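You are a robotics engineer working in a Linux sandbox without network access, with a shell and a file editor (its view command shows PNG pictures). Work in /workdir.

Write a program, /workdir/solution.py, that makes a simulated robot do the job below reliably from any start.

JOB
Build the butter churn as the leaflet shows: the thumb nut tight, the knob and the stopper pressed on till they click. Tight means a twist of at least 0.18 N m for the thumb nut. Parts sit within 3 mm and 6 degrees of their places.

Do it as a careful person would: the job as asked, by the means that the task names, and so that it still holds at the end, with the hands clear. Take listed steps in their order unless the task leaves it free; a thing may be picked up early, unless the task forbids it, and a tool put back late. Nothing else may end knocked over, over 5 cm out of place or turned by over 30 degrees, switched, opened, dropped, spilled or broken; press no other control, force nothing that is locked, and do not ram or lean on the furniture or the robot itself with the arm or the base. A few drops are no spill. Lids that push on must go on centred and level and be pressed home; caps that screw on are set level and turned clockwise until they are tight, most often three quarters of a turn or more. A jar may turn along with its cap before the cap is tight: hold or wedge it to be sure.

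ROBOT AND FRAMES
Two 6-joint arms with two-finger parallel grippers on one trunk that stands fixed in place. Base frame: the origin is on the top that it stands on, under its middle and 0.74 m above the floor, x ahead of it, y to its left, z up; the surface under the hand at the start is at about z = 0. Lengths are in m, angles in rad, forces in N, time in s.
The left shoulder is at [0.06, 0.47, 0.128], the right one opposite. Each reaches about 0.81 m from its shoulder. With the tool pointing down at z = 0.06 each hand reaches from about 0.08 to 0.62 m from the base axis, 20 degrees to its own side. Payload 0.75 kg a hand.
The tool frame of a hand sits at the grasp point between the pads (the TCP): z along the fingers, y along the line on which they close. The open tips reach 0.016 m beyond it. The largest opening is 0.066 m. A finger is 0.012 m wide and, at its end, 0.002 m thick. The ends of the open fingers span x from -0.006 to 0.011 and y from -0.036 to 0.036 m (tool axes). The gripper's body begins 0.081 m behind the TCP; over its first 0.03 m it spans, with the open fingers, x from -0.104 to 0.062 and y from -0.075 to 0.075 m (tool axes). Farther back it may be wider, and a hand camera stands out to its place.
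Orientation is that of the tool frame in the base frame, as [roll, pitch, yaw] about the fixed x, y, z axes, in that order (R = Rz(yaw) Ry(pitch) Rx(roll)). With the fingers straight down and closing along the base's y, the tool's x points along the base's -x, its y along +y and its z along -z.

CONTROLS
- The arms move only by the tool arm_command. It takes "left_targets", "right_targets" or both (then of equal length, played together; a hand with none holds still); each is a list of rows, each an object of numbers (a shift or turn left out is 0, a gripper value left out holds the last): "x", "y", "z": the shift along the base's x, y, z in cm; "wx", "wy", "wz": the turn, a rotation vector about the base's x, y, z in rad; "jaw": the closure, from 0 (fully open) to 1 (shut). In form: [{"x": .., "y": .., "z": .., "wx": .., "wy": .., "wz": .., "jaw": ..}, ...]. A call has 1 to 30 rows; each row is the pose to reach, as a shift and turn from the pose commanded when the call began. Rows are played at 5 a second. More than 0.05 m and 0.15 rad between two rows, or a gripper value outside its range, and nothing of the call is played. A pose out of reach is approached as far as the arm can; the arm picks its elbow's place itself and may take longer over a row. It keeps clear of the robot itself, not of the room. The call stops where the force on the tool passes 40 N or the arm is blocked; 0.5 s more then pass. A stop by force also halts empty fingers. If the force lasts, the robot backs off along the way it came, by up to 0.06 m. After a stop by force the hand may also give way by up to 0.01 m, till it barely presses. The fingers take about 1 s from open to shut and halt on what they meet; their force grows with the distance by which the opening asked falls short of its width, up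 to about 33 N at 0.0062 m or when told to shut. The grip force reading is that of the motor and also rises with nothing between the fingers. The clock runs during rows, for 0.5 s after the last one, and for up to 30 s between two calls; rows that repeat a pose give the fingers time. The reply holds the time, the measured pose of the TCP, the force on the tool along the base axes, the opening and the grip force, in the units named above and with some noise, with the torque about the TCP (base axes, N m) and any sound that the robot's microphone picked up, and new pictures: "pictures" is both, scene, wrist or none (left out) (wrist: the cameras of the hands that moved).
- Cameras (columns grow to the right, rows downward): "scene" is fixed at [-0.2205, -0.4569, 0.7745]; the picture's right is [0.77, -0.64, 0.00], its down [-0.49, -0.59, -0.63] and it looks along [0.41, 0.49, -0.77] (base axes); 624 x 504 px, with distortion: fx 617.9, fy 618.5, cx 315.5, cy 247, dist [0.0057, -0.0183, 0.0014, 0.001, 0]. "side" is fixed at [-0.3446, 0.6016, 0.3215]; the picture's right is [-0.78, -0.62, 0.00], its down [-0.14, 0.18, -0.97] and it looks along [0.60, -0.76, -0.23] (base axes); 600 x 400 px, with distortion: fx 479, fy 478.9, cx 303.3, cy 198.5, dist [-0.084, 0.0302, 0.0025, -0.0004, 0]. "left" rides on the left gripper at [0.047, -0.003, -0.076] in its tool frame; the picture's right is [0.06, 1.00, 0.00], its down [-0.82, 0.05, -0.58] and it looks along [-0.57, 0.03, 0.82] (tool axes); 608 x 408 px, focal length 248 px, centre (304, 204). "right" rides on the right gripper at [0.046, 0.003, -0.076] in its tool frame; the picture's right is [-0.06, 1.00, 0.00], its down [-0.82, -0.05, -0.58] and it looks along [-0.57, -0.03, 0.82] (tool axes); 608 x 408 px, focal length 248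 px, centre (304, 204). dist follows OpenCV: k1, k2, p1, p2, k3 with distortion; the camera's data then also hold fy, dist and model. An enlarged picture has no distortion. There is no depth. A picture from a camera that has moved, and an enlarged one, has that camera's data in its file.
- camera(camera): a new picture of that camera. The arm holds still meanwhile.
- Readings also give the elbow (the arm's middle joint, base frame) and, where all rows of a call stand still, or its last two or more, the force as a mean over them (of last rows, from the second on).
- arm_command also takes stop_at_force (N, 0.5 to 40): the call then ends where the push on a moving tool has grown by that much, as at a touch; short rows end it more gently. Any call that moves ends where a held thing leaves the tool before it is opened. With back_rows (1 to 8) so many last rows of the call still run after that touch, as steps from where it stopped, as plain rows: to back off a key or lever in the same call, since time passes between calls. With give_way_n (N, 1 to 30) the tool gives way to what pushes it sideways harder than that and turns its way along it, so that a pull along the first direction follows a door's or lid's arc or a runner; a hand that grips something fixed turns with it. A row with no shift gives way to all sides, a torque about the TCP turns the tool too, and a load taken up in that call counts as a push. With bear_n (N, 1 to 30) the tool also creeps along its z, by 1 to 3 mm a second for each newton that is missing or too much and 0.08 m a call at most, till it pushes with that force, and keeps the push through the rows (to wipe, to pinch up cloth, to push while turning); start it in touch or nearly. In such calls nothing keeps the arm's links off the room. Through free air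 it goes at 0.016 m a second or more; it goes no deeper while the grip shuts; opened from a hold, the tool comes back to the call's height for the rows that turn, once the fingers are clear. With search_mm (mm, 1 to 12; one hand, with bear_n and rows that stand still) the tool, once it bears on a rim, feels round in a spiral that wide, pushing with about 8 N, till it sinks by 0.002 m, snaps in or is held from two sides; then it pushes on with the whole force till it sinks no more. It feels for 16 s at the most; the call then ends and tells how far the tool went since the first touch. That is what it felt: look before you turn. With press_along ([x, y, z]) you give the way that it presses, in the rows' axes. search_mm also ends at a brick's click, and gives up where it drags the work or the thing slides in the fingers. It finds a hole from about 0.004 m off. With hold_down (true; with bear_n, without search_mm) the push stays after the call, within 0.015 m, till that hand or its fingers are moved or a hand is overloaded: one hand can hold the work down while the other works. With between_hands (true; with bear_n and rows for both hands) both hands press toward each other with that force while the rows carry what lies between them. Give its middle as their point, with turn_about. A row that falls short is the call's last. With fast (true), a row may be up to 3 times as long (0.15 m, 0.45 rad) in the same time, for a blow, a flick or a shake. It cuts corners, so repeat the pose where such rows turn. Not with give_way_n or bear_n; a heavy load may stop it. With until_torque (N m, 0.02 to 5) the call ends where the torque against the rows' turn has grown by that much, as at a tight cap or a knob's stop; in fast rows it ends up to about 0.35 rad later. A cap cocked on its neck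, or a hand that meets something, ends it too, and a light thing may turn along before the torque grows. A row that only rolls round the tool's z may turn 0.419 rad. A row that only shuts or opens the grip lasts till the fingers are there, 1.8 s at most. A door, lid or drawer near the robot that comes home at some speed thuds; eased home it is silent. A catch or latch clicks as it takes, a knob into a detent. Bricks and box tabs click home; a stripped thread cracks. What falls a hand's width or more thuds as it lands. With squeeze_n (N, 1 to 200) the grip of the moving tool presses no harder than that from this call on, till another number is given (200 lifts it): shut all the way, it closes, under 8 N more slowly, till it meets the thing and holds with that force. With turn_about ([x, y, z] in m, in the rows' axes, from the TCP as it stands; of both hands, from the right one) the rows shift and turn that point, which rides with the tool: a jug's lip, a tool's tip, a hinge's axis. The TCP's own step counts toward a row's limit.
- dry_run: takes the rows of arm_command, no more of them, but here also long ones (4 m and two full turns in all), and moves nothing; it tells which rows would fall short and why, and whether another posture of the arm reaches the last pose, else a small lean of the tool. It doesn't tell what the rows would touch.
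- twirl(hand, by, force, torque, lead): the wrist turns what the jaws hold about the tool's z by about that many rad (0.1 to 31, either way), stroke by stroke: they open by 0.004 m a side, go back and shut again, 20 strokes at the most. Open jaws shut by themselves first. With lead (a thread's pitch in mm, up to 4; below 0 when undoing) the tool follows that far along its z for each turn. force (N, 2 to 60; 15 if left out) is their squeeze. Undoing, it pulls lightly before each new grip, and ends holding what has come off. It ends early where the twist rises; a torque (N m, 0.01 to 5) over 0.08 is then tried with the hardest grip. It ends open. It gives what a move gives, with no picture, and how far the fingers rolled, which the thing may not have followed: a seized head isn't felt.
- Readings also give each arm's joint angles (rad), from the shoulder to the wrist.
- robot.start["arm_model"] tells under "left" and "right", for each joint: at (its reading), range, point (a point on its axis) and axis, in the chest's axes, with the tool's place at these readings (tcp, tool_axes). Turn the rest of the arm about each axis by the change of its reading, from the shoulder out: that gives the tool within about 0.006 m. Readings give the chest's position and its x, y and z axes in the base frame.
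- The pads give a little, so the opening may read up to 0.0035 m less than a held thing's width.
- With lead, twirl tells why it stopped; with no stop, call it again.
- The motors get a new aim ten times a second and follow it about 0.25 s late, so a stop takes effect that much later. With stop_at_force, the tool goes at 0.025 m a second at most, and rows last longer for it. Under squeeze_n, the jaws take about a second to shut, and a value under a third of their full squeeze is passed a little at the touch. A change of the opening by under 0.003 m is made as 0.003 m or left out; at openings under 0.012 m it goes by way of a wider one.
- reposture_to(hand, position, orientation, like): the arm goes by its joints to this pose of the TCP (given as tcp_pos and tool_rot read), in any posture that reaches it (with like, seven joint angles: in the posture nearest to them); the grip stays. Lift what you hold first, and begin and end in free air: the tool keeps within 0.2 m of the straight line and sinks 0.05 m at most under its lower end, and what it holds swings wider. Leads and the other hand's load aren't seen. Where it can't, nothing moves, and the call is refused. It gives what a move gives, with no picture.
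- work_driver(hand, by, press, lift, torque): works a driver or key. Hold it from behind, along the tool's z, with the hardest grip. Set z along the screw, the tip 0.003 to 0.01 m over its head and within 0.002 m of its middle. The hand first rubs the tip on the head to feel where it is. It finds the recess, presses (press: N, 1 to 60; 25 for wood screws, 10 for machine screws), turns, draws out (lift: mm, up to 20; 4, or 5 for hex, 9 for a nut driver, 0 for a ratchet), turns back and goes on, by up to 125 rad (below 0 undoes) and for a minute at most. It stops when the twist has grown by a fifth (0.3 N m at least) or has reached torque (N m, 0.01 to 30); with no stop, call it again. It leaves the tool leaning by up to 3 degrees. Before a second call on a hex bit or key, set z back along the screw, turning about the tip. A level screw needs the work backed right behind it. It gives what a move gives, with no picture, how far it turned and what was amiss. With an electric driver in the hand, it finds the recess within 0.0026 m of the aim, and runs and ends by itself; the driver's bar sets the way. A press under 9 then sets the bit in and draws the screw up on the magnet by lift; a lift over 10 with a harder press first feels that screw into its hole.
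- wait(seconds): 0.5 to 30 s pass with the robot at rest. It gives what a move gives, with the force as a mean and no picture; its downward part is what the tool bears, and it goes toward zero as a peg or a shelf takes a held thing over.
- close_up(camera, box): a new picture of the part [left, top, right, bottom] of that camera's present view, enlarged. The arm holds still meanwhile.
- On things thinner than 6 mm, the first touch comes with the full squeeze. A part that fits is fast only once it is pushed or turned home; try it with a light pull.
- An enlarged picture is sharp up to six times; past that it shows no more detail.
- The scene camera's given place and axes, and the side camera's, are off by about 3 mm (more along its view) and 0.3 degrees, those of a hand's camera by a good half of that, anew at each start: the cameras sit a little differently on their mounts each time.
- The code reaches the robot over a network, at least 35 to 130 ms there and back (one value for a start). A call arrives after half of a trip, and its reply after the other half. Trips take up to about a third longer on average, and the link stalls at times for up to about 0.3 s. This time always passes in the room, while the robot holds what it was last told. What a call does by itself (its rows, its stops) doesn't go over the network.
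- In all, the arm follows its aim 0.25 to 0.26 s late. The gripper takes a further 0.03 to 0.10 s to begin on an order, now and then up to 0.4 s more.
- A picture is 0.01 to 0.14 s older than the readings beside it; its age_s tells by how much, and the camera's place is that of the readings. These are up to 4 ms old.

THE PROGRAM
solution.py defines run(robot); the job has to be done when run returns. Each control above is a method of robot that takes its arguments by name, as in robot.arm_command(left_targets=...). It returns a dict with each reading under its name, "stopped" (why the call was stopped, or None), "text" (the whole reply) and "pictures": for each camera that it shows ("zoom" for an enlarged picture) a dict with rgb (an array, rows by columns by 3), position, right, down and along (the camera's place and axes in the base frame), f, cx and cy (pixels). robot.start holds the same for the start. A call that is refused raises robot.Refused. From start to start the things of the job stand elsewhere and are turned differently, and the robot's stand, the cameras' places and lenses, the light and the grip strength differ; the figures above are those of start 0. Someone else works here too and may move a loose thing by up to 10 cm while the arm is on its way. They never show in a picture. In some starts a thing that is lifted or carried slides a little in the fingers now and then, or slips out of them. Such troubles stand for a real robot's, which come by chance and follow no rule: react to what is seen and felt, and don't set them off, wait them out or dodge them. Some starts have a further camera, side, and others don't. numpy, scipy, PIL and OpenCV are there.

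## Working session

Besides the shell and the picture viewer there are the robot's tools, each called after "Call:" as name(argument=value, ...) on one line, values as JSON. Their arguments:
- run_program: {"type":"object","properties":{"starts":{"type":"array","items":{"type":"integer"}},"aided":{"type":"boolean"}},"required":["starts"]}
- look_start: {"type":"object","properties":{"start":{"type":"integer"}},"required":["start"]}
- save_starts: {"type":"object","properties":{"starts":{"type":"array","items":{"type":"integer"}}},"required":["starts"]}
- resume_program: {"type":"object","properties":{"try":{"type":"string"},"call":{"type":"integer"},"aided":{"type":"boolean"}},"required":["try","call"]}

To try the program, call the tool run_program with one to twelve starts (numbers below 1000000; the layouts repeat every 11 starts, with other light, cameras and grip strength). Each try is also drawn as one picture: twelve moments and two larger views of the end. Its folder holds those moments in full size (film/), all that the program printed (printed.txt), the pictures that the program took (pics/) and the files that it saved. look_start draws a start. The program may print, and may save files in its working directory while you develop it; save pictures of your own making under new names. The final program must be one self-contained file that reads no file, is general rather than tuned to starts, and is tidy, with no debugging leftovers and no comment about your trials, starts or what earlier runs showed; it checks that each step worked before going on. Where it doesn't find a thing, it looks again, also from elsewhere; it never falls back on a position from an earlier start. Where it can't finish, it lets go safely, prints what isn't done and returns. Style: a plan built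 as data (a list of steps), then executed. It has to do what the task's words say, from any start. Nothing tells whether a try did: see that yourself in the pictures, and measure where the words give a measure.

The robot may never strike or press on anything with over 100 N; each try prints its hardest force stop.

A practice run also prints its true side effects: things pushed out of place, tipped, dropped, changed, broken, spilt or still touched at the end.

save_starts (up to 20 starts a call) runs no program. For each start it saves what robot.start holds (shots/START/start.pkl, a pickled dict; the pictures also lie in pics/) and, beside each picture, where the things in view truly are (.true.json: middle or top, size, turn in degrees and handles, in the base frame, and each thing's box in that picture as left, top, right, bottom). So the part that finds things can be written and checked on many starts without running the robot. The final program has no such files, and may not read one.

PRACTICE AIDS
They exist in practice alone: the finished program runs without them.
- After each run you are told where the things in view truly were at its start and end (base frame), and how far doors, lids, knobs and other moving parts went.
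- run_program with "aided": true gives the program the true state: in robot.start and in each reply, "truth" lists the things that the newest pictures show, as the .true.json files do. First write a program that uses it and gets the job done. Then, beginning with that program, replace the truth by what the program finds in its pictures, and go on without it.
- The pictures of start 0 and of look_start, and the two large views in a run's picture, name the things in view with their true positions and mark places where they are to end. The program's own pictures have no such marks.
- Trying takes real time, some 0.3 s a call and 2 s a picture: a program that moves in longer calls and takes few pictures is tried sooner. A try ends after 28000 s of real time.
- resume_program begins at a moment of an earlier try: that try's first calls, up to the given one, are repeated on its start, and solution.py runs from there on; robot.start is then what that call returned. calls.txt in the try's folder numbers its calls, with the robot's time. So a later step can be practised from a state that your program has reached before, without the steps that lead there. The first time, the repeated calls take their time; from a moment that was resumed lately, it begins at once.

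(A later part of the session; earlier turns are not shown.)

View /workdir/v/a.png

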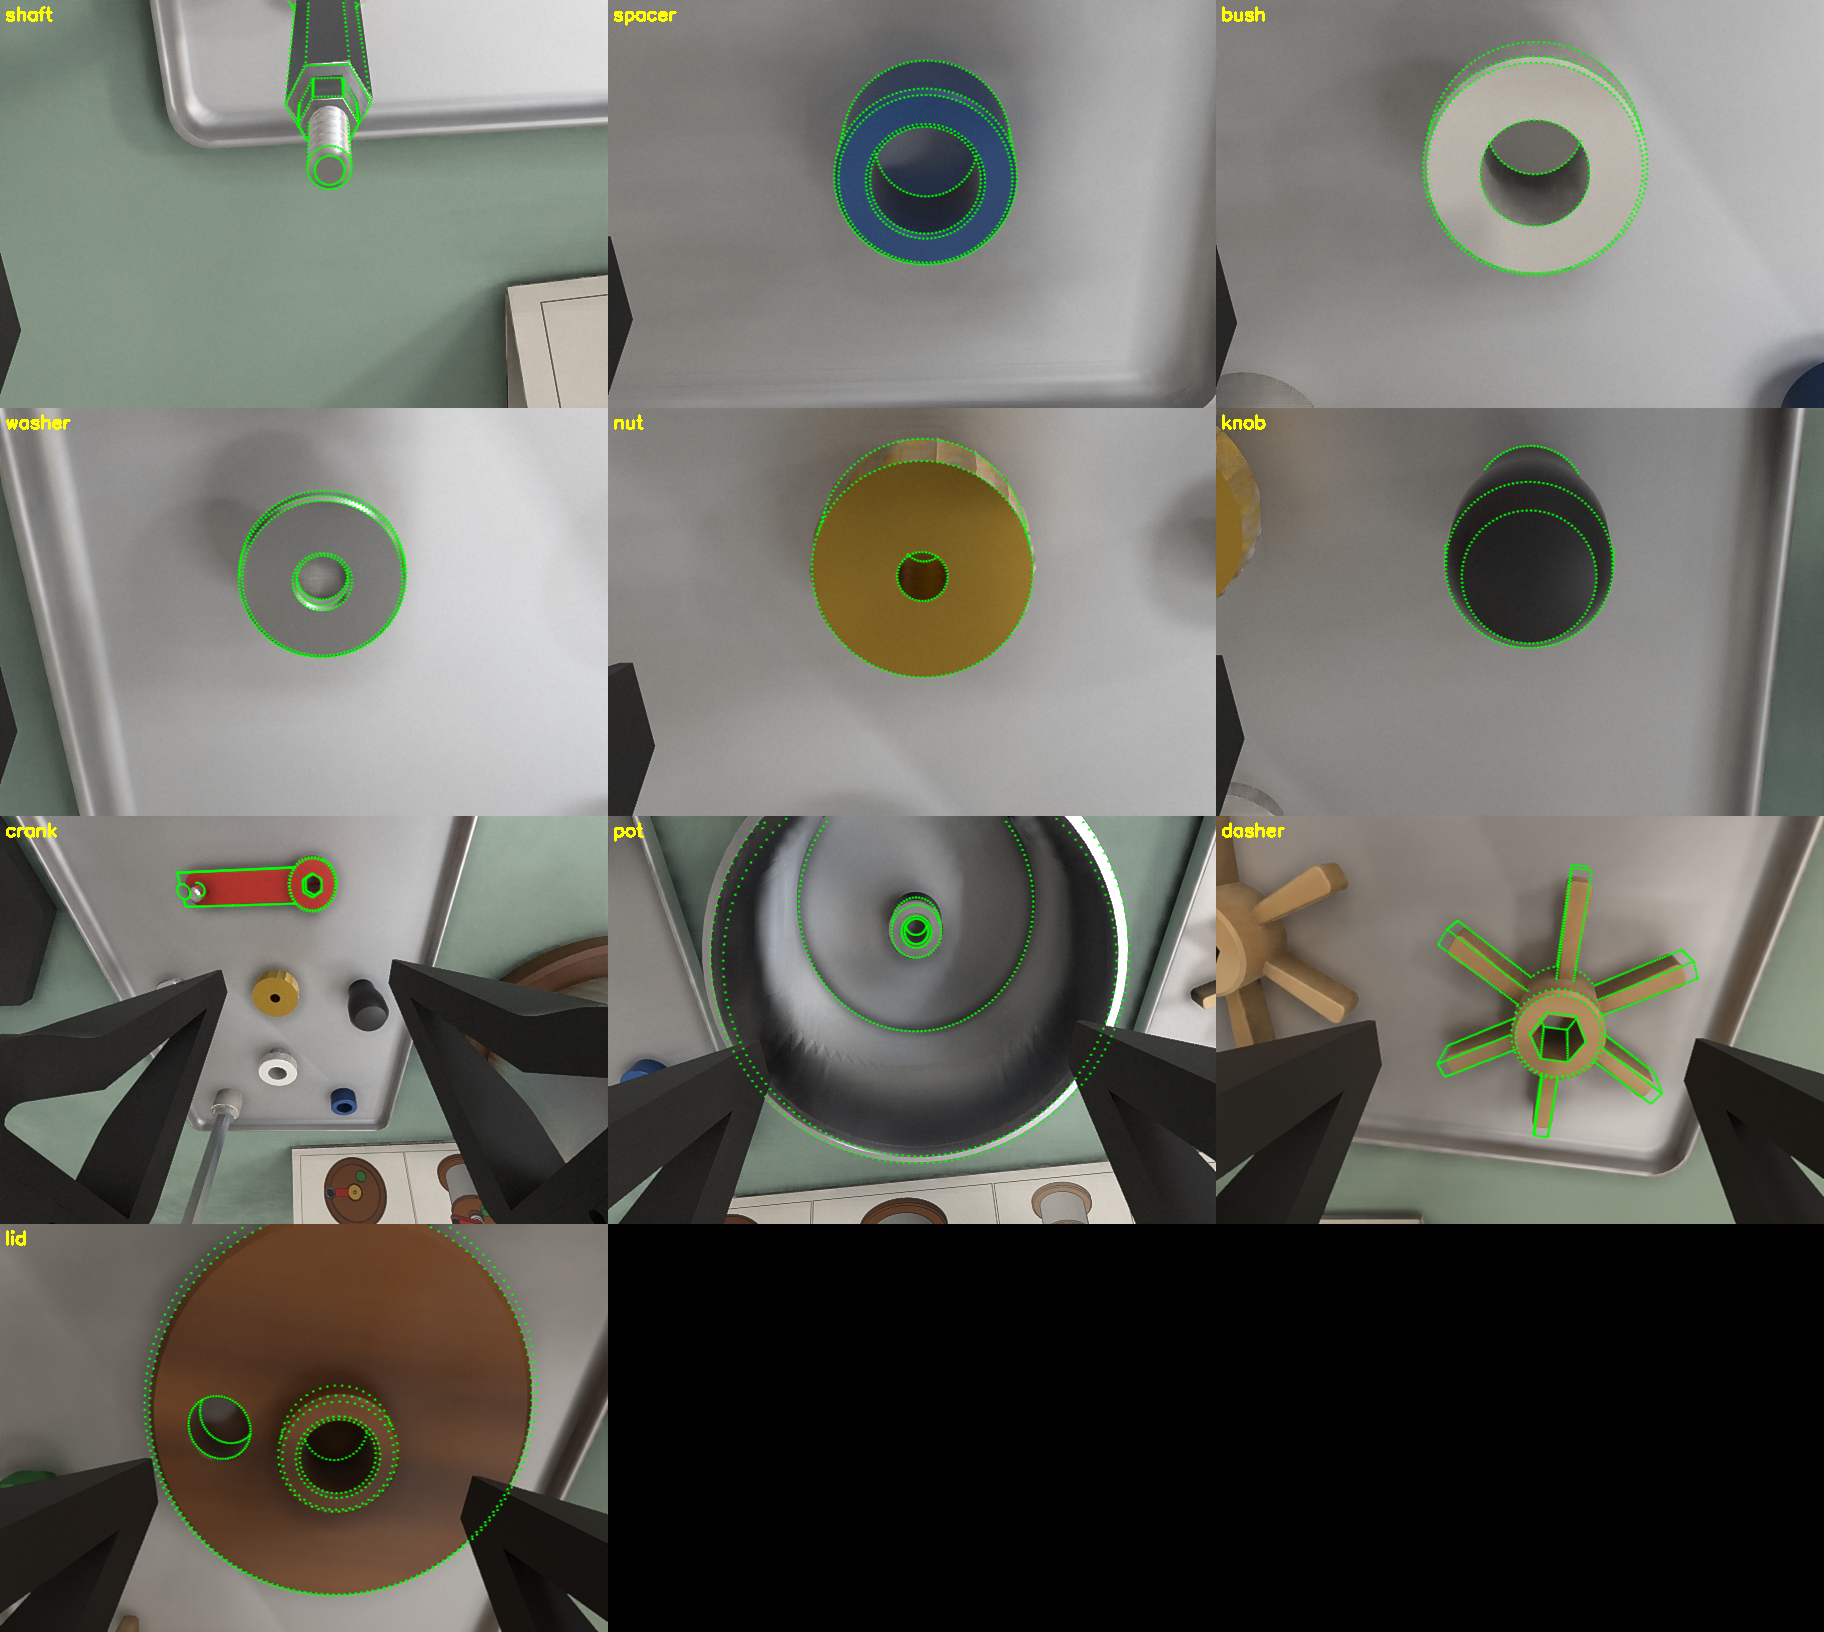

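```bash
cd /workdir; ls; ls src runs; cat src/a_head.py
```

```text
dev.py
explib.py
explink.py
geo.py
pics
runs
sheet.py
shots
solution.py
src
start0
t1.py
v
runs:
002_start2
003_start2
004_start2
005_start0
006_start1
007_start1

src:
a_head.py
b_arm.py
c_shapes.py
e_vision.py
import numpy as np
import cv2
from scipy.spatial.transform import Rotation

MM = 1e-3
DEG = np.pi / 180
UP = np.array([0.0, 0.0, 1.0])


# ---------------------------------------------------------------- rigid motions

def turn(vector):
    return Rotation.from_rotvec(vector).as_matrix()


def turn_vector(matrix):
    return Rotation.from_matrix(matrix).as_rotvec()


def pose(position=(0, 0, 0), rotation=None):
    matrix = np.eye(4)
    matrix[:3, 3] = position
    if rotation is not None:
        matrix[:3, :3] = rotation
    return matrix


def inverse(matrix):
    return pose(-matrix[:3, :3].T @ matrix[:3, 3], matrix[:3, :3].T)


def apply(matrix, points):
    return np.asarray(points, float) @ matrix[:3, :3].T + matrix[:3, 3]


def shifted(matrix, shift):
    return pose(shift) @ matrix


def unit(vector):
    return vector / (np.linalg.norm(vector, axis=-1, keepdims=True) + 1e-12)


def wrap(angle, period=2 * np.pi):
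    return (angle + period / 2) % period - period / 2


def swing(source, goal):
    """The shortest rotation that takes one direction to another."""
    axis = np.cross(source, goal)
    return turn(unit(axis) * np.arctan2(np.linalg.norm(axis), source @ goal))


def heading(matrix):
    return np.arctan2(matrix[1, 0], matrix[0, 0])


def hand_rotation(yaw, lean=0.0):
    """Fingers down, turned about the vertical and leant about the line on which they close."""
    return turn(UP * yaw) @ turn([0, lean, 0]) @ np.diag([-1.0, 1.0, -1.0])
```

```bash
cd /workdir; cat src/b_arm.py; cat explink.py
```

```text
# ---------------------------------------------------------------- arms

JOINTS = [0, 1, 3, 4, 5, 6]
HALF_DEADBAND = np.array([3.5, 17.0, 5.0, 4.0, 5.5, 6.0]) * 1e-3
WAIST_LIMIT = 1.315


class Chain:
    """Kinematics of one arm."""

    def __init__(self, start, side):
        model = start["arm_model"][side]
        chest = pose(start["chest position"], Rotation.from_matrix(np.array(start["chest axes"]).T).as_matrix())
        self.zero = np.array(model["at"])[JOINTS]
        self.limits = np.array(model["range"])[JOINTS]
        self.points = apply(chest, np.array(model["point"])[JOINTS])
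        self.axes = unit(np.array(model["axis"])[JOINTS] @ chest[:3, :3].T)
        self.tool = chest @ pose(model["tcp"], Rotation.from_matrix(np.array(model["tool_axes"]).T).as_matrix())

    def forward(self, joints, jacobian=False):
        turns = Rotation.from_rotvec(self.axes * (joints - self.zero)[:, None]).as_matrix()
        carried, axes, points = np.eye(4), [], []
        for axis, point, rotation in zip(self.axes, self.points, turns):
            axes.append(carried[:3, :3] @ axis)
            points.append(apply(carried, point))
            carried = carried @ pose(point - rotation @ point, rotation)
        tool = carried @ self.tool
        if not jacobian:
            return tool
        return tool, np.vstack([np.cross(axes, tool[:3, 3] - np.array(points)).T, np.array(axes).T])

    def solve(self, goal, joints):
        """Joint angles near the given ones that reach the goal, or None."""
        joints = np.array(joints, float)
        for _ in range(40):
            tool, jacobian = self.forward(joints, True)
            error = np.r_[goal[:3, 3] - tool[:3, 3], turn_vector(goal[:3, :3] @ tool[:3, :3].T)]
            if np.abs(error).max() < 1e-6:
                return joints
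            step = np.linalg.solve(jacobian.T @ jacobian + 1e-7 * np.eye(6), jacobian.T @ error)
            joints += step * min(1.0, 0.3 / np.abs(step).max())
        return None


class Arm:
    """Moves one arm by its readings. Each joint's command leads its goal by that joint's friction band,
    whose middle and width are learnt on the way."""

    def __init__(self, link, side):
        self.link, self.side = link, side
        self.chain = Chain(link.reading, side)
        self.band = np.stack([np.zeros(6), HALF_DEADBAND], 1)
        self.doubt = np.array([np.diag([0.01, 0.25 * half]) ** 2 for half in HALF_DEADBAND])
        self.command = self.joints

    def read(self, name):
        return self.link.reading[f"{self.side}_{name}"]

    @property
    def joints(self):
        return np.array(self.read("joint angles"))[JOINTS]

    @property
    def read_pose(self):
        return self.chain.forward(self.joints)

    @property
    def width(self):
        return self.read("grip_width")

    def rows(self, commands, jaw=None):
        origin = self.chain.forward(self.command)
        rows = []
        for command in commands:
            goal = self.chain.forward(command)
            values = np.r_[100 * (goal[:3, 3] - origin[:3, 3]), turn_vector(goal[:3, :3] @ origin[:3, :3].T)]
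            rows.append(dict(zip(("x", "y", "z", "wx", "wy", "wz"), values.tolist())))
            if jaw is not None:
                rows[-1]["jaw"] = float(jaw)
        return rows

    def send(self, commands, jaw=None, **options):
        """Plays joint commands; tells whether they were played to their end."""
        reply = self.link.call("arm_command", **{f"{self.side}_targets": self.rows(commands, jaw)}, **options)
        if reply["stopped"] or "out of reach" in reply["text"]:
            self.forget_command()
            return False
        self.command = np.array(commands[-1])
        return True

    def forget_command(self):
        self.command = self.joints
        self.band[:, 0] = 0
        self.doubt[:, 0, 0] += 0.015 ** 2

    def follow(self, path, jaw=None, learn=True, **options):
        """Goes through a list of joint angles."""
        before = self.joints
        steps = np.diff(np.vstack([before, path]), axis=0)
        moving = np.abs(steps).sum(0) > 1.2e-3
        signs = np.sign(steps) * moving
        commands = np.array(path) + self.band[:, 0] + self.band[:, 1] * signs
        for first in range(0, len(commands), 30):
            if not self.send(commands[first:first + 30], jaw, **options):
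                return False
        if learn:
            self.learn_band(signs[-1], np.abs(steps).sum(0))
        return True

    def learn_band(self, signs, travel):
        lead = self.command - self.joints
        for j in np.flatnonzero(signs):
            self.doubt[j] += np.diag([0.001 + 0.02 * min(travel.max(), 0.4), 0.0003 + 0.002 * min(travel[j], 0.4)]) ** 2
            row = np.array([1.0, signs[j]])
            gain = self.doubt[j] @ row / (row @ self.doubt[j] @ row + 0.0018 ** 2)
            self.band[j] += gain * (lead[j] - row @ self.band[j])
            self.doubt[j] -= np.outer(gain, row @ self.doubt[j])
        self.band[:, 1] = np.clip(self.band[:, 1], 0.3 * HALF_DEADBAND, 2.0 * HALF_DEADBAND)

    def line(self, goal, stride, joints=None):
        """Joint angles along the straight line to a read pose, slowing toward its end; None if out of reach."""
        joints = self.joints if joints is None else joints
        origin = self.chain.forward(joints)
        shift = goal[:3, 3] - origin[:3, 3]
        spin = turn_vector(goal[:3, :3] @ origin[:3, :3].T)
        count = int(np.ceil(max(np.linalg.norm(shift) / stride, np.linalg.norm(spin) / 0.08, 1e-3)))
        shares = np.arange(1, count + 1) / count
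        if np.linalg.norm(shift) > 12 * MM or count > 1:
            shares = np.r_[min(0.3 / count, 0.2), shares[:-1], 1 - 0.3 / count, 1]
        path = []
        for share in shares:
            joints = self.chain.solve(pose(origin[:3, 3] + share * shift, turn(share * spin) @ origin[:3, :3]), joints)
            if joints is None:
                return None
            path.append(joints)
        return path

    def grip(self, opening, squeeze=None):
        options = {} if squeeze is None else {"squeeze_n": squeeze}
        self.send([self.command] * 2, float(np.clip(1 - opening / 0.066, 0, 1)), **options)


import pickle
class Link:
    def __init__(s,robot):
        s.robot=robot; s.reading=robot.start; s.log=[dict(tag='start',r=robot.start)]; s.tag=''
    def call(s,name,**kw):
        r=getattr(s.robot,name)(**kw)
        if 'left_tcp_pos' in r: s.reading=r
        s.log.append(dict(tag=s.tag,name=name,kw=kw,r=r,reading={k:v for k,v in s.reading.items() if k not in('pictures','arm_model')}))
        return r
    def save(s): pickle.dump(s.log,open('log.pkl','wb'))
def proj(p,X):
    d=np.array(X)-p['position']; z=d@p['along']
    return np.array([p['cx']+p['f']*(d@p['right'])/z, p['cy']+p['f']*(d@p['down'])/z])
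def go(a,T,it=1,stride=0.025,say=False,**kw):
    for i in range(it):
        path=a.line(T,stride)
        if path is None: print('no ik',T[:3,3]); return False
        ok=a.follow(path,**kw)
        if say or not ok: print('  go',a.side,ok,np.round((a.read_pose[:3,3]-T[:3,3])*1e3,1),np.round(turn_vector(a.read_pose[:3,:3]@T[:3,:3].T)/DEG,1),'' if ok else a.link.reading['text'][-250:])
    return ok
def zoom(L,c,uv,half):
    u,v=uv; hw=half*1.49
    u=np.clip(u,hw,608-hw); v=np.clip(v,half,408-half)
    return L.call('close_up',camera=c,box=[int(u-hw),int(v-half),int(u+hw),int(v+half)])['pictures']['zoom']
```

```bash
cd /workdir; cat src/c_shapes.py src/e_vision.py; cat geo.py dev.py t1.py sheet.py
```

```text
# ---------------------------------------------------------------- shapes (in mm, foot at z = 0)

def hexagon(across_flats):
    angles = np.arange(6) * 60 * DEG + 30 * DEG
    return np.stack([np.cos(angles), np.sin(angles)], 1) * across_flats / np.sqrt(3)


def bar(start, end, width, angle=0.0):
    corners = np.array([[start, -width / 2], [end, -width / 2], [end, width / 2], [start, width / 2]])
    return corners @ turn(UP * angle)[:2, :2].T


def disc(radius, x=0.0, y=0.0):
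    angles = np.arange(24) * 15 * DEG
    return np.stack([x + radius * np.cos(angles), y + radius * np.sin(angles)], 1)


class Shape:
    """A turned body, given by its outline in (radius, height), with upright prisms added and cut out.
    Its face is the list of its outlines that lie at the height face_z."""

    GRID = 0.1 * MM

    def __init__(self, outline, prisms=(), holes=(), face_z=None, period=None):
        self.outline = np.array(outline, float) * MM
        self.prisms = [(np.array(p) * MM, low * MM, high * MM) for p, low, high in prisms]
        self.holes = [(np.array(p) * MM, low * MM, high * MM) for p, low, high in holes]
        self.period = period
        self.height = max([self.outline[:, 1].max()] + [high for _, _, high in self.prisms])
        self.radius = max([self.outline[:, 0].max()] + [np.linalg.norm(p, axis=1).max() for p, _, _ in self.prisms])
        self.face_z = self.height if face_z is None else face_z * MM
        section = np.zeros((int(self.height / self.GRID) + 8, int(self.radius / self.GRID) + 8), np.uint8)
        cv2.fillPoly(section, [np.round(self.outline / self.GRID + [0, 3]).astype(np.int32)], 1)
        self.section = cv2.erode(section, np.ones((5, 5), np.uint8)).astype(bool)
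        self.spacing = float(np.clip(self.radius / 22, 0.5 * MM, 2 * MM))
        self.creases = self.find_creases()

    def stroke(self, start, end, spacing=None):
        count = max(1, round(np.linalg.norm(end - start) / (spacing or self.spacing)))
        shares = (np.arange(count)[:, None] + 0.5) / count
        return np.hstack([start + shares * (end - start), np.tile(unit(end - start), (count, 1))])

    def find_creases(self):
        """Points and directions along all the sharp edges."""
        runs = unit(np.roll(self.outline, -1, 0) - self.outline)
        edges = []
        for (radius, z), out, back in zip(self.outline, runs, np.roll(runs, 1, 0)):
            if radius > 0 and out @ back < np.cos(20 * DEG):
                angles = np.linspace(0, 2 * np.pi, max(48, int(2 * np.pi * radius / self.spacing)), endpoint=False)
                c, s = np.cos(angles), np.sin(angles)
                edges.append(np.stack([radius * c, radius * s, z + 0 * c, -s, c, 0 * c], 1))
        for corners, low, high in self.prisms + self.holes:
            for a, b in zip(corners, np.roll(corners, -1, 0)):
                edges += [self.stroke(np.r_[a, z], np.r_[b, z], min(self.spacing, 0.7 * MM)) for z in (low, high)]
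                if len(corners) <= 6:
                    edges.append(self.stroke(np.r_[a, low], np.r_[a, high], max(self.spacing, (high - low) / 30)))
        edges = np.vstack(edges)
        return edges[~self.contains(edges[:, :3])]

    def contours(self, eye):
        """Points and directions along the lines where the turned body curves out of sight."""
        edges = [np.zeros((0, 6))]
        for a, b in zip(self.outline, np.roll(self.outline, -1, 0)):
            outward, upward = unit(np.array([b[1] - a[1], a[0] - b[0]]))
            if outward < 0.3:
                continue
            cosine = (outward * a[0] - upward * (eye[2] - a[1])) / (outward * np.hypot(*eye[:2]) + 1e-12)
            if abs(cosine) < 1:
                for angle in np.arctan2(eye[1], eye[0]) + np.array([-1, 1]) * np.arccos(cosine):
                    ends = [np.array([r * np.cos(angle), r * np.sin(angle), z]) for r, z in (a, b)]
                    edges.append(self.stroke(*ends, self.spacing / max(0.3, np.hypot(*unit(eye)[:2]))))
        return np.vstack(edges)

    @staticmethod
    def in_prism(points, corners, low, high, margin):
        sides = np.roll(corners, -1, 0) - corners
        normals = unit(np.stack([sides[:, 1], -sides[:, 0]], 1))
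        inside = (points[:, 2] > low - margin) & (points[:, 2] < high + margin)
        inside[inside] = (points[inside, :2] @ normals.T < (corners * normals).sum(1) + margin).all(1)
        return inside

    def contains(self, points):
        radii = np.hypot(points[:, 0], points[:, 1])
        near = (radii < self.radius) & (points[:, 2] > 0) & (points[:, 2] < self.height)
        points = points[near]
        inside = self.section[(points[:, 2] / self.GRID + 3.5).astype(int), (radii[near] / self.GRID + 0.5).astype(int)]
        for prism in self.prisms:
            inside |= self.in_prism(points, *prism, -0.15 * MM)
        for hole in self.holes:
            inside &= ~self.in_prism(points, *hole, 0.15 * MM)
        near[near] = inside
        return near

    def hides(self, points, eye):
        """Which of the points this body hides from the eye, both in its own frame."""
        rays = unit(eye - points)
        rise = np.where(np.abs(rays[:, 2]) < 0.05, 0.05, rays[:, 2])
        ends = np.sort((np.array([0, self.height]) - points[:, 2:]) / rise[:, None], 1)
        closest = -(points[:, :2] * rays[:, :2]).sum(1) / ((rays[:, :2] ** 2).sum(1) + 1e-9)
        chord = self.radius / (np.hypot(rays[:, 0], rays[:, 1]) + 1e-9)
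        first = np.maximum(np.maximum(ends[:, 0], closest - chord), 0)
        last = np.maximum(np.minimum(ends[:, 1], closest + chord), first)
        depths = first[:, None] + (last - first)[:, None] * np.linspace(0.02, 1, 70) ** 1.6
        probes = points[:, None] + depths[..., None] * rays[:, None]
        return self.contains(probes.reshape(-1, 3)).reshape(len(points), -1).any(1)

    def edges(self, eye):
        edges = np.vstack([self.creases, self.contours(eye)])
        return edges[~self.hides(edges[:, :3], eye)]


# ---------------------------------------------------------------- pictures

class View:
    """A picture with its camera; things are given by their poses in the camera's frame."""

    def __init__(self, picture, opening=None):
        self.rgb = picture["rgb"]
        axes = np.stack([picture["right"], picture["down"], picture["along"]], 1)
        self.given = pose(picture["position"], Rotation.from_matrix(axes).as_matrix())
        self.focal = np.array([picture["f"], picture.get("fy", picture["f"])])
        self.centre = np.array([picture["cx"], picture["cy"]]) - 0.5
        self.distortion = np.array(picture.get("dist", np.zeros(5)), float)
        self.size = np.array(self.rgb.shape[1::-1])
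        self.free = np.ones(self.rgb.shape[:2], np.uint8)
        self.image = 16 * np.sqrt(self.rgb.astype(np.float32) + 4)
        self.tensor = gradient_tensor(self.image, 0.9)
        self.faint = max(0.7, 2.0 * float(np.sqrt(np.median(self.tensor[..., 0] + self.tensor[..., 2]))))

    def project(self, points):
        flat = points[..., :2] / np.maximum(points[..., 2:], 1e-3)
        if self.distortion.any():
            k1, k2, p1, p2, k3 = self.distortion[:5]
            x, y = np.clip(flat[..., 0], -1.5, 1.5), np.clip(flat[..., 1], -1.5, 1.5)
            r2 = x * x + y * y
            radial = 1 + r2 * (k1 + r2 * (k2 + r2 * k3))
            flat = np.stack([x * radial + 2 * p1 * x * y + p2 * (r2 + 2 * x * x),
                             y * radial + p1 * (r2 + 2 * y * y) + 2 * p2 * x * y], -1)
        return flat * self.focal + self.centre

    def shows(self, pixels):
        inside = ((pixels > 2) & (pixels < self.size - 3)).all(-1)
        cells = np.clip(np.round(pixels), 0, self.size - 1).astype(int)
        return inside & (self.free[cells[..., 1], cells[..., 0]] > 0)

    def sample(self, layer, pixels):
        pixels = pixels.astype(np.float32)
        return cv2.remap(layer, pixels[..., 0], pixels[..., 1], cv2.INTER_LINEAR, borderMode=cv2.BORDER_REPLICATE)

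    def edge_strength(self, pixels, normals):
        """The contrast across lines with these normals, less the contrast along them."""
        xx, xy, yy = np.moveaxis(self.sample(self.tensor, pixels), -1, 0)
        across = normals[..., 0] ** 2 * xx + 2 * normals[..., 0] * normals[..., 1] * xy + normals[..., 1] ** 2 * yy
        return np.sqrt(np.maximum(across - 3 * (xx + yy - across), 0))


def gradient_tensor(image, blur):
    smooth = cv2.GaussianBlur(image, (0, 0), blur)
    dx, dy = (cv2.Scharr(smooth, cv2.CV_32F, *order) / 32 for order in ((1, 0), (0, 1)))
    return np.stack([(dx * dx).mean(-1), (dx * dy).mean(-1), (dy * dy).mean(-1)], -1)


def visible_edges(group, placed, blinds=()):
    """The edges of a rigid group of (shape, pose in the group) that the camera can see, in the group's frame."""
    bodies = [(shape, placed @ local) for shape, local in group] + list(blinds)
    found = []
    for index, (shape, local) in enumerate(group):
        edges = shape.edges(inverse(placed @ local)[:3, 3])
        points, directions = apply(local, edges[:, :3]), edges[:, 3:] @ local[:3, :3].T
        for other, (blind, where) in enumerate(bodies):
            if other != index and len(points):
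                shown = ~blind.hides(apply(inverse(where) @ placed, points), inverse(where)[:3, 3])
                points, directions = points[shown], directions[shown]
        found.append(np.hstack([points, directions]))
    return np.vstack(found)


def trace(view, edges, placed):
    """Pixels and normals of the edges in a view, and which of them it shows."""
    points = apply(placed, edges[:, :3])
    pixels = view.project(points)
    along = view.project(points + 1e-4 * edges[:, 3:] @ placed[:3, :3].T) - pixels
    length = np.linalg.norm(along, axis=1) * points[:, 2] / view.focal[0] / 1e-4
    return pixels, unit(along[:, ::-1] * [1, -1]), view.shows(pixels) & (length > 0.15) & (points[:, 2] > 0.01)


def edge_matches(view, edges, placed, pivot, reach):
    """For each edge point the picture's edges along its normal, and how it moves with the pose's six freedoms."""
    pixels, normals, shown = trace(view, edges, placed)
    pixels, normals, points = pixels[shown], normals[shown], edges[shown, :3]
    if len(points) < 8:
        return None
    offsets = np.arange(-np.ceil(reach), np.ceil(reach) + 0.1, 0.5)
    probes = pixels[:, None] + offsets[:, None] * normals[:, None]
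    strength = view.edge_strength(probes, normals[:, None]) * view.shows(probes)
    before, middle, after = strength[:, :-2], strength[:, 1:-1], strength[:, 2:]
    peaks = np.where((middle > before) & (middle >= after), middle, 0)
    peaks *= peaks > 0.25 * cv2.dilate(peaks, np.ones((1, 9), np.uint8))
    best = np.argsort(-peaks, 1)[:, :5]
    places = offsets[1:-1] + 0.25 * (before - after) / np.minimum(before - 2 * middle + after, -1e-6)
    peaks, places = np.take_along_axis(peaks, best, 1), np.take_along_axis(places, best, 1)
    moves = [np.tile(axis, (len(points), 1)) for axis in np.eye(3)] + [np.cross(axis, points - pivot) for axis in np.eye(3)]
    slopes = [((view.project(apply(placed, points + 1e-5 * move)) - pixels) * normals).sum(1) / 1e-5 for move in moves]
    return np.where(peaks > 0, places, 0), peaks ** 2 / (peaks ** 2 + view.faint ** 2), np.stack(slopes, 1)


class Fit:
    """A pose with the share of the model's edges that the picture bears out."""

    def __init__(self, placed, score=0.0, count=0):
        self.pose, self.score, self.count = placed, score, count


def refine(views, group, guess, doubt, reach=4.0, blinds=(), prior=None):
    """Moves a group till its edges lie on the pictures' edges. doubt holds the spreads (x, y, z in m and three
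    turns in rad, about the first shape's face) by which it may differ from prior, or from the guess."""
    prior = guess if prior is None else prior
    pivot = apply(group[0][1], UP * group[0][0].face_z)
    stiffness = np.diag(1 / np.square(doubt))
    placed, score, count = guess, 0.0, 0
    edges = visible_edges(group, placed, blinds)
    for lap, spreads in enumerate((np.geomspace(max(reach / 2, 1.2), 1.2, 8), [1.2, 1.0, 0.8, 0.8], [0.7] * 4)):
        if lap == 1:
            edges = visible_edges(group, placed, blinds)
        matches = [edge_matches(view, edges, placed, pivot, 2.5 * spreads[0] + 1) for view in views]
        matches = [match for match in matches if match]
        if not matches:
            return Fit(guess)
        places, strengths, slopes = (np.vstack(part) for part in zip(*matches))
        back = inverse(placed) @ prior
        pull = np.r_[apply(back, pivot) - pivot, turn_vector(back[:3, :3])]
        step, count = np.zeros(6), len(places)
        for spread in spreads:
            weights = strengths * np.exp(-0.5 * ((places - (slopes @ step)[:, None]) / spread) ** 2)
            score = float(weights.max(1).mean())
            weights *= strengths / (weights.sum(1, keepdims=True) + 0.15) / spread ** 2 * min(1.0, 250 / count)
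            step = np.linalg.solve(slopes.T @ (weights.sum(1)[:, None] * slopes) + stiffness,
                                   slopes.T @ (weights * places).sum(1) + stiffness @ pull)
        placed = placed @ pose(pivot + step[:3], turn(step[3:])) @ pose(-pivot)
    return Fit(placed, score, count)


def face_matches(view, shape, guess, span, scales=(1.0,), keep=3, colour=None):
    """Looks over the plane of a shape's face for its outline; gives the likeliest poses."""
    face = shape.creases[np.abs(shape.creases[:, 2] - shape.face_z) < 1e-5]
    if shape.period:
        face = face[np.abs((face[:, :2] * face[:, 3:5]).sum(1)) < 1e-6]
    face = face[::max(1, len(face) // 120)]
    radius = np.hypot(face[:, 0], face[:, 1]).max()
    middle = apply(guess, UP * shape.face_z)
    cell = max(min(radius / 22, 0.8 * MM), 0.7 * middle[2] / view.focal[0], span / 300)
    border, half = int(radius * max(scales) / cell) + 2, int(span / cell)
    ticks = np.arange(-half - border, half + border + 1) * cell
    plane = np.stack([*np.meshgrid(ticks, ticks), np.full((len(ticks),) * 2, shape.face_z)], -1)
    pixels = view.project(apply(guess, plane))
    shrink = cell * view.focal[0] / middle[2]
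    image = view.sample(cv2.GaussianBlur(view.image, (0, 0), max(0.3, 0.4 * shrink)), pixels)
    shown = cv2.erode(view.shows(pixels).astype(np.float32), np.ones((3, 3), np.uint8))
    xx, xy, yy = np.moveaxis(gradient_tensor(image, 0.8), -1, 0)
    layers = []
    for angle in np.arange(12) * 15 * DEG:
        across = np.cos(angle) ** 2 * xx + np.sin(2 * angle) * xy + np.sin(angle) ** 2 * yy
        layer = np.sqrt(np.maximum(across - 3 * (xx + yy - across), 0))
        layers.append(shown * layer / (layer + 2.5 * view.faint) + 0.12 * (1 - shown))
    bins = np.round(np.arctan2(-face[:, 3], face[:, 4]) / (15 * DEG)).astype(int) % 12
    width = 2 * half + 1
    scores = np.zeros((len(scales), width, width), np.float32)
    for score, scale in zip(scores, scales):
        for (column, row), index in zip(np.round(face[:, :2] * scale / cell).astype(int) + border, bins):
            score += layers[index][row:row + width, column:column + width]
    if colour is not None:
        ring = np.zeros((2 * border + 1,) * 2, np.float32)
        cv2.circle(ring, (border, border), int(0.85 * radius / cell), 1.0, 1)
        likeness = cv2.filter2D(colour(image ** 2 / 256 - 4).astype(np.float32), -1, ring / ring.sum())
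        scores *= 0.15 + likeness[border:-border, border:-border]
    found = []
    for _ in range(keep):
        index, row, column = np.unravel_index(scores.argmax(), scores.shape)
        seen = apply(guess, [(column - half) * cell, (row - half) * cell, shape.face_z])
        found.append(shifted(guess, seen / scales[index] - middle))
        gap = 3 if span < 30 * MM else int(radius / cell)
        scores[:, max(row - gap, 0):row + gap + 1, max(column - gap, 0):column + gap + 1] = 0
    return found


def best_turn(view, shape, placed, span, blinds=()):
    """Turns a shape about its axis to where its edges lie best on the picture's."""
    scores, angles = [], np.arange(-span, span + 1e-6, min(2 * DEG, max(0.7 * DEG, 0.6 * MM / shape.radius)))
    for index, angle in enumerate(angles):
        turned = placed @ pose(rotation=turn(UP * angle))
        if index % 8 == 0:
            edges = visible_edges([(shape, np.eye(4))], turned @ pose(rotation=turn(UP * 4 * (angles[1] - angles[0]))), blinds)
            radial = np.abs((edges[:, :2] * edges[:, 3:5]).sum(1)) > 1e-6
            edges = edges[radial | (np.abs(edges[:, 5]) > 0.99)]
        pixels, normals, shown = trace(view, edges, turned)
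        probes = pixels[:, None] + np.arange(-1.5, 2)[:, None] * normals[:, None]
        strength = view.edge_strength(probes, normals[:, None]).max(1)[shown] if len(edges) else np.zeros(0)
        scores.append((strength / (strength + 2 * view.faint)).sum() / (len(strength) + 20))
    return placed @ pose(rotation=turn(UP * angles[np.argmax(scores)]))
G=dict(
 spacer=dict(R=12,H=14,r=7.3,c=0.6,ci=0.5),
 bush=dict(R=15,H=20,r=7.3,c=0.6,Rs=9.8,Hs=12,cs=1.0),
 washer=dict(R=11,H=3,r=3.4,c=0.5,ci=0.5),
 nut=dict(R=14.5,H=15,r=3.3,Rb=8,Hb=4),
 knob=dict(R0=8.7,z1=7,R2=11.5,z2=20,R3=10.6,z3=30,R4=8.3,H=34),
 stopper=dict(R=12,H=24,c=1.5,Rs=8.7,Hs=10,cs=1.5),
 dasher=dict(R=12,H=24,c=1.2,af=12.5,L=37,w=4.5,Hp=14),
 lid=dict(R=56,H=28,Rb=16,cb=1.2,r=10.2,ci=1.0,Hd=15,cd=2,Hl=6,Rl=49,hx=34,hr=9),
 crank=dict(R=11,H=12,c=0.6,af=8.5,L=65,w=15,Ha=10,px=56,pr=3,Hp=24),
 shaft=dict(rf=4.5,zf=18,zc=22,af=12,zs=124,af2=8,zt=134,rt=3,ct=1.0),
 pot=dict(Rb=70,Hb=15,cb=3,Ro=53,Ri=50,H=116,zf=19,Rs=10,Hs=35,rs=4.8,cs=1.2),
)
def make(n,g=None):
    from types import SimpleNamespace as NS
    g=NS(**(g or G[n])); S=Shape
    if n=='spacer': return S([(g.r+g.ci,0),(g.R-g.c,0),(g.R,g.c),(g.R,g.H-g.c),(g.R-g.c,g.H),(g.r+g.ci,g.H),(g.r,g.H-g.ci),(g.r,g.ci)])
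    if n=='washer': return S([(g.r+g.ci,0),(g.R-g.c,0),(g.R,g.c),(g.R,g.H-g.c),(g.R-g.c,g.H),(g.r+g.ci,g.H),(g.r,g.H-g.ci),(g.r,g.ci)])
    if n=='bush': return S([(g.r,0),(g.Rs-g.cs,0),(g.Rs,g.cs),(g.Rs,g.Hs),(g.R,g.Hs),(g.R,g.H-g.c),(g.R-g.c,g.H),(g.r,g.H)])
    if n=='nut': return S([(g.r,0),(g.Rb,0),(g.Rb,g.Hb),(g.R,g.Hb),(g.R,g.H),(g.r,g.H)])
    if n=='knob': return S([(0,0),(g.R0,0),(g.R0,g.z1),(g.R2,g.z2),(g.R3,g.z3),(g.R4,g.H),(0,g.H)])
    if n=='stopper': return S([(0,0),(g.Rs-g.cs,0),(g.Rs,g.cs),(g.Rs,g.Hs),(g.R,g.Hs),(g.R,g.H-g.c),(g.R-g.c,g.H),(0,g.H)])
    if n=='dasher': return S([(0,0),(g.R,0),(g.R,g.H-g.c),(g.R-g.c,g.H),(0,g.H)],[(bar(11,g.L,g.w,k*60*DEG),0,g.Hp) for k in range(6)],[(hexagon(g.af),0,g.H)],period=60*DEG)
    if n=='lid': return S([(g.r,0),(g.Rl,0),(g.Rl,g.Hl),(g.R,g.Hl),(g.R,g.Hd-g.cd),(g.R-g.cd,g.Hd),(g.Rb,g.Hd),(g.Rb,g.H-g.cb),(g.Rb-g.cb,g.H),(g.r+g.ci,g.H),(g.r,g.H-g.ci)],holes=[(disc(g.hr,g.hx),0,g.Hd)],period=360*DEG)
    if n=='crank': return S([(0,0),(g.R,0),(g.R,g.H-g.c),(g.R-g.c,g.H),(0,g.H)],[(bar(7,g.L,g.w),0,g.Ha),(disc(g.pr,g.px),g.Ha,g.Hp)],[(hexagon(g.af),0,g.H)],face_z=g.H,period=360*DEG)
    if n=='shaft': return S([(0,0),(g.rf,0),(g.rf,g.zf),(10,g.zf),(10,g.zc),(g.rt,g.zc),(g.rt,154-g.ct),(g.rt-g.ct,154),(0,154)],[(hexagon(g.af),g.zc,g.zs),(hexagon(g.af2),g.zs,g.zt)],period=60*DEG)
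    if n=='pot': return S([(0,0),(g.Rb,0),(g.Rb,g.Hb-g.cb),(g.Rb-g.cb,g.Hb),(g.Ro-1,g.Hb),(g.Ro-1,g.H-3),(g.Ro,g.H),(g.Ri,g.H),(g.Ri,g.zf),(g.Rs,g.zf),(g.Rs,g.Hs),(g.rs+g.cs,g.Hs),(g.rs,g.Hs-g.cs),(g.rs,g.zf),(0,g.zf)])
def overlay(view,group,placed,blinds=(),img=None,col=(0,255,0),k=1):
    img=cv2.resize(view.rgb,None,fx=k,fy=k,interpolation=cv2.INTER_CUBIC) if img is None else img
    px,n,sh=trace(view,visible_edges(group,placed,blinds),placed)
    for p in px[sh]: cv2.circle(img,tuple(np.round(((p+.5)*k-.5)*16).astype(int).tolist()),9,col,-1,cv2.LINE_AA,4)
    return img
import pickle,glob,time,sys
for f in ('src/a_head.py','src/b_arm.py','src/c_shapes.py','src/e_vision.py','geo.py'): exec(open('/workdir/'+f).read())
from sheet import *
np.set_printoptions(suppress=True,linewidth=200,precision=3)
I4=np.eye(4)
NAMES={'churn pot':'pot','churn shaft':'shaft','wooden dasher':'dasher','blue spacer':'spacer','churn lid':'lid','white bush':'bush','red crank':'crank','steel washer':'washer','green stopper':'stopper','thumb nut':'nut','black knob':'knob'}
def true_pose(t):
    n=NAMES[t['name']]; T=pose([*t['centre'][:2],t['foot_top_z'][0]],turn(UP*t['yaw']*DEG))
    if n=='crank': T=T@pose([-0.027,0,0])
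    if n in('dasher','shaft'): T=T@pose(rotation=turn(UP*30*DEG))
    return T
exec(open('dev.py').read())
L=load(3); T={}
for t in L[0]['r']['truth']:
    if t['name'] in NAMES: T.setdefault(NAMES[t['name']],true_pose(t))
out=[]
for e in L:
    nm=e['tag'].replace(' zoom','')
    if nm in NAMES and (('zoom' in e['tag'] and nm not in('green stopper',)) or nm=='red crank'):
        n=NAMES[nm]; v=View(list(e['r']['pictures'].values())[0]); S=make(n); g=inverse(v.given)@T[n]; t0=time.time()
        fits=[]
        for c in face_matches(v,S,g,0.02,np.linspace(0.9,1.1,11)):
            if S.period: c=best_turn(v,S,c,S.period/2)
            fits.append(refine([v],[(S,I4)],c,[.005]*3+[.06,.06,.1],reach=6))
        f=max(fits,key=lambda f:f.score); W=v.given@f.pose
        print(n,[round(f.score,2) for f in fits],'dp',(apply(W,UP*S.face_z)-apply(T[n],UP*S.face_z))*1e3,'axis',W[:2,2]/DEG,'yaw',round(wrap(heading(W)-heading(T[n]))/DEG,1),round(time.time()-t0,2))
        out.append((n,overlay(v,[(S,I4)],f.pose)))
sheet(out,'a')
import pickle,numpy as np,cv2,sys
def sheet(I,name,cols=3,size=(608,408)):
    I=[cv2.putText(cv2.resize(np.ascontiguousarray(i[...,::-1]),size,interpolation=cv2.INTER_AREA),t,(5,20),0,0.6,(0,255,255),2) for t,i in I]
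    while len(I)%cols: I.append(I[0]*0)
    cv2.imwrite(f'/workdir/v/{name}.png',np.vstack([np.hstack(I[i:i+cols]) for i in range(0,len(I),cols)]))
def load(run):
    import glob
    return pickle.load(open(glob.glob(f'/workdir/runs/{run:03d}_*')[0]+'/log.pkl','rb'))
```

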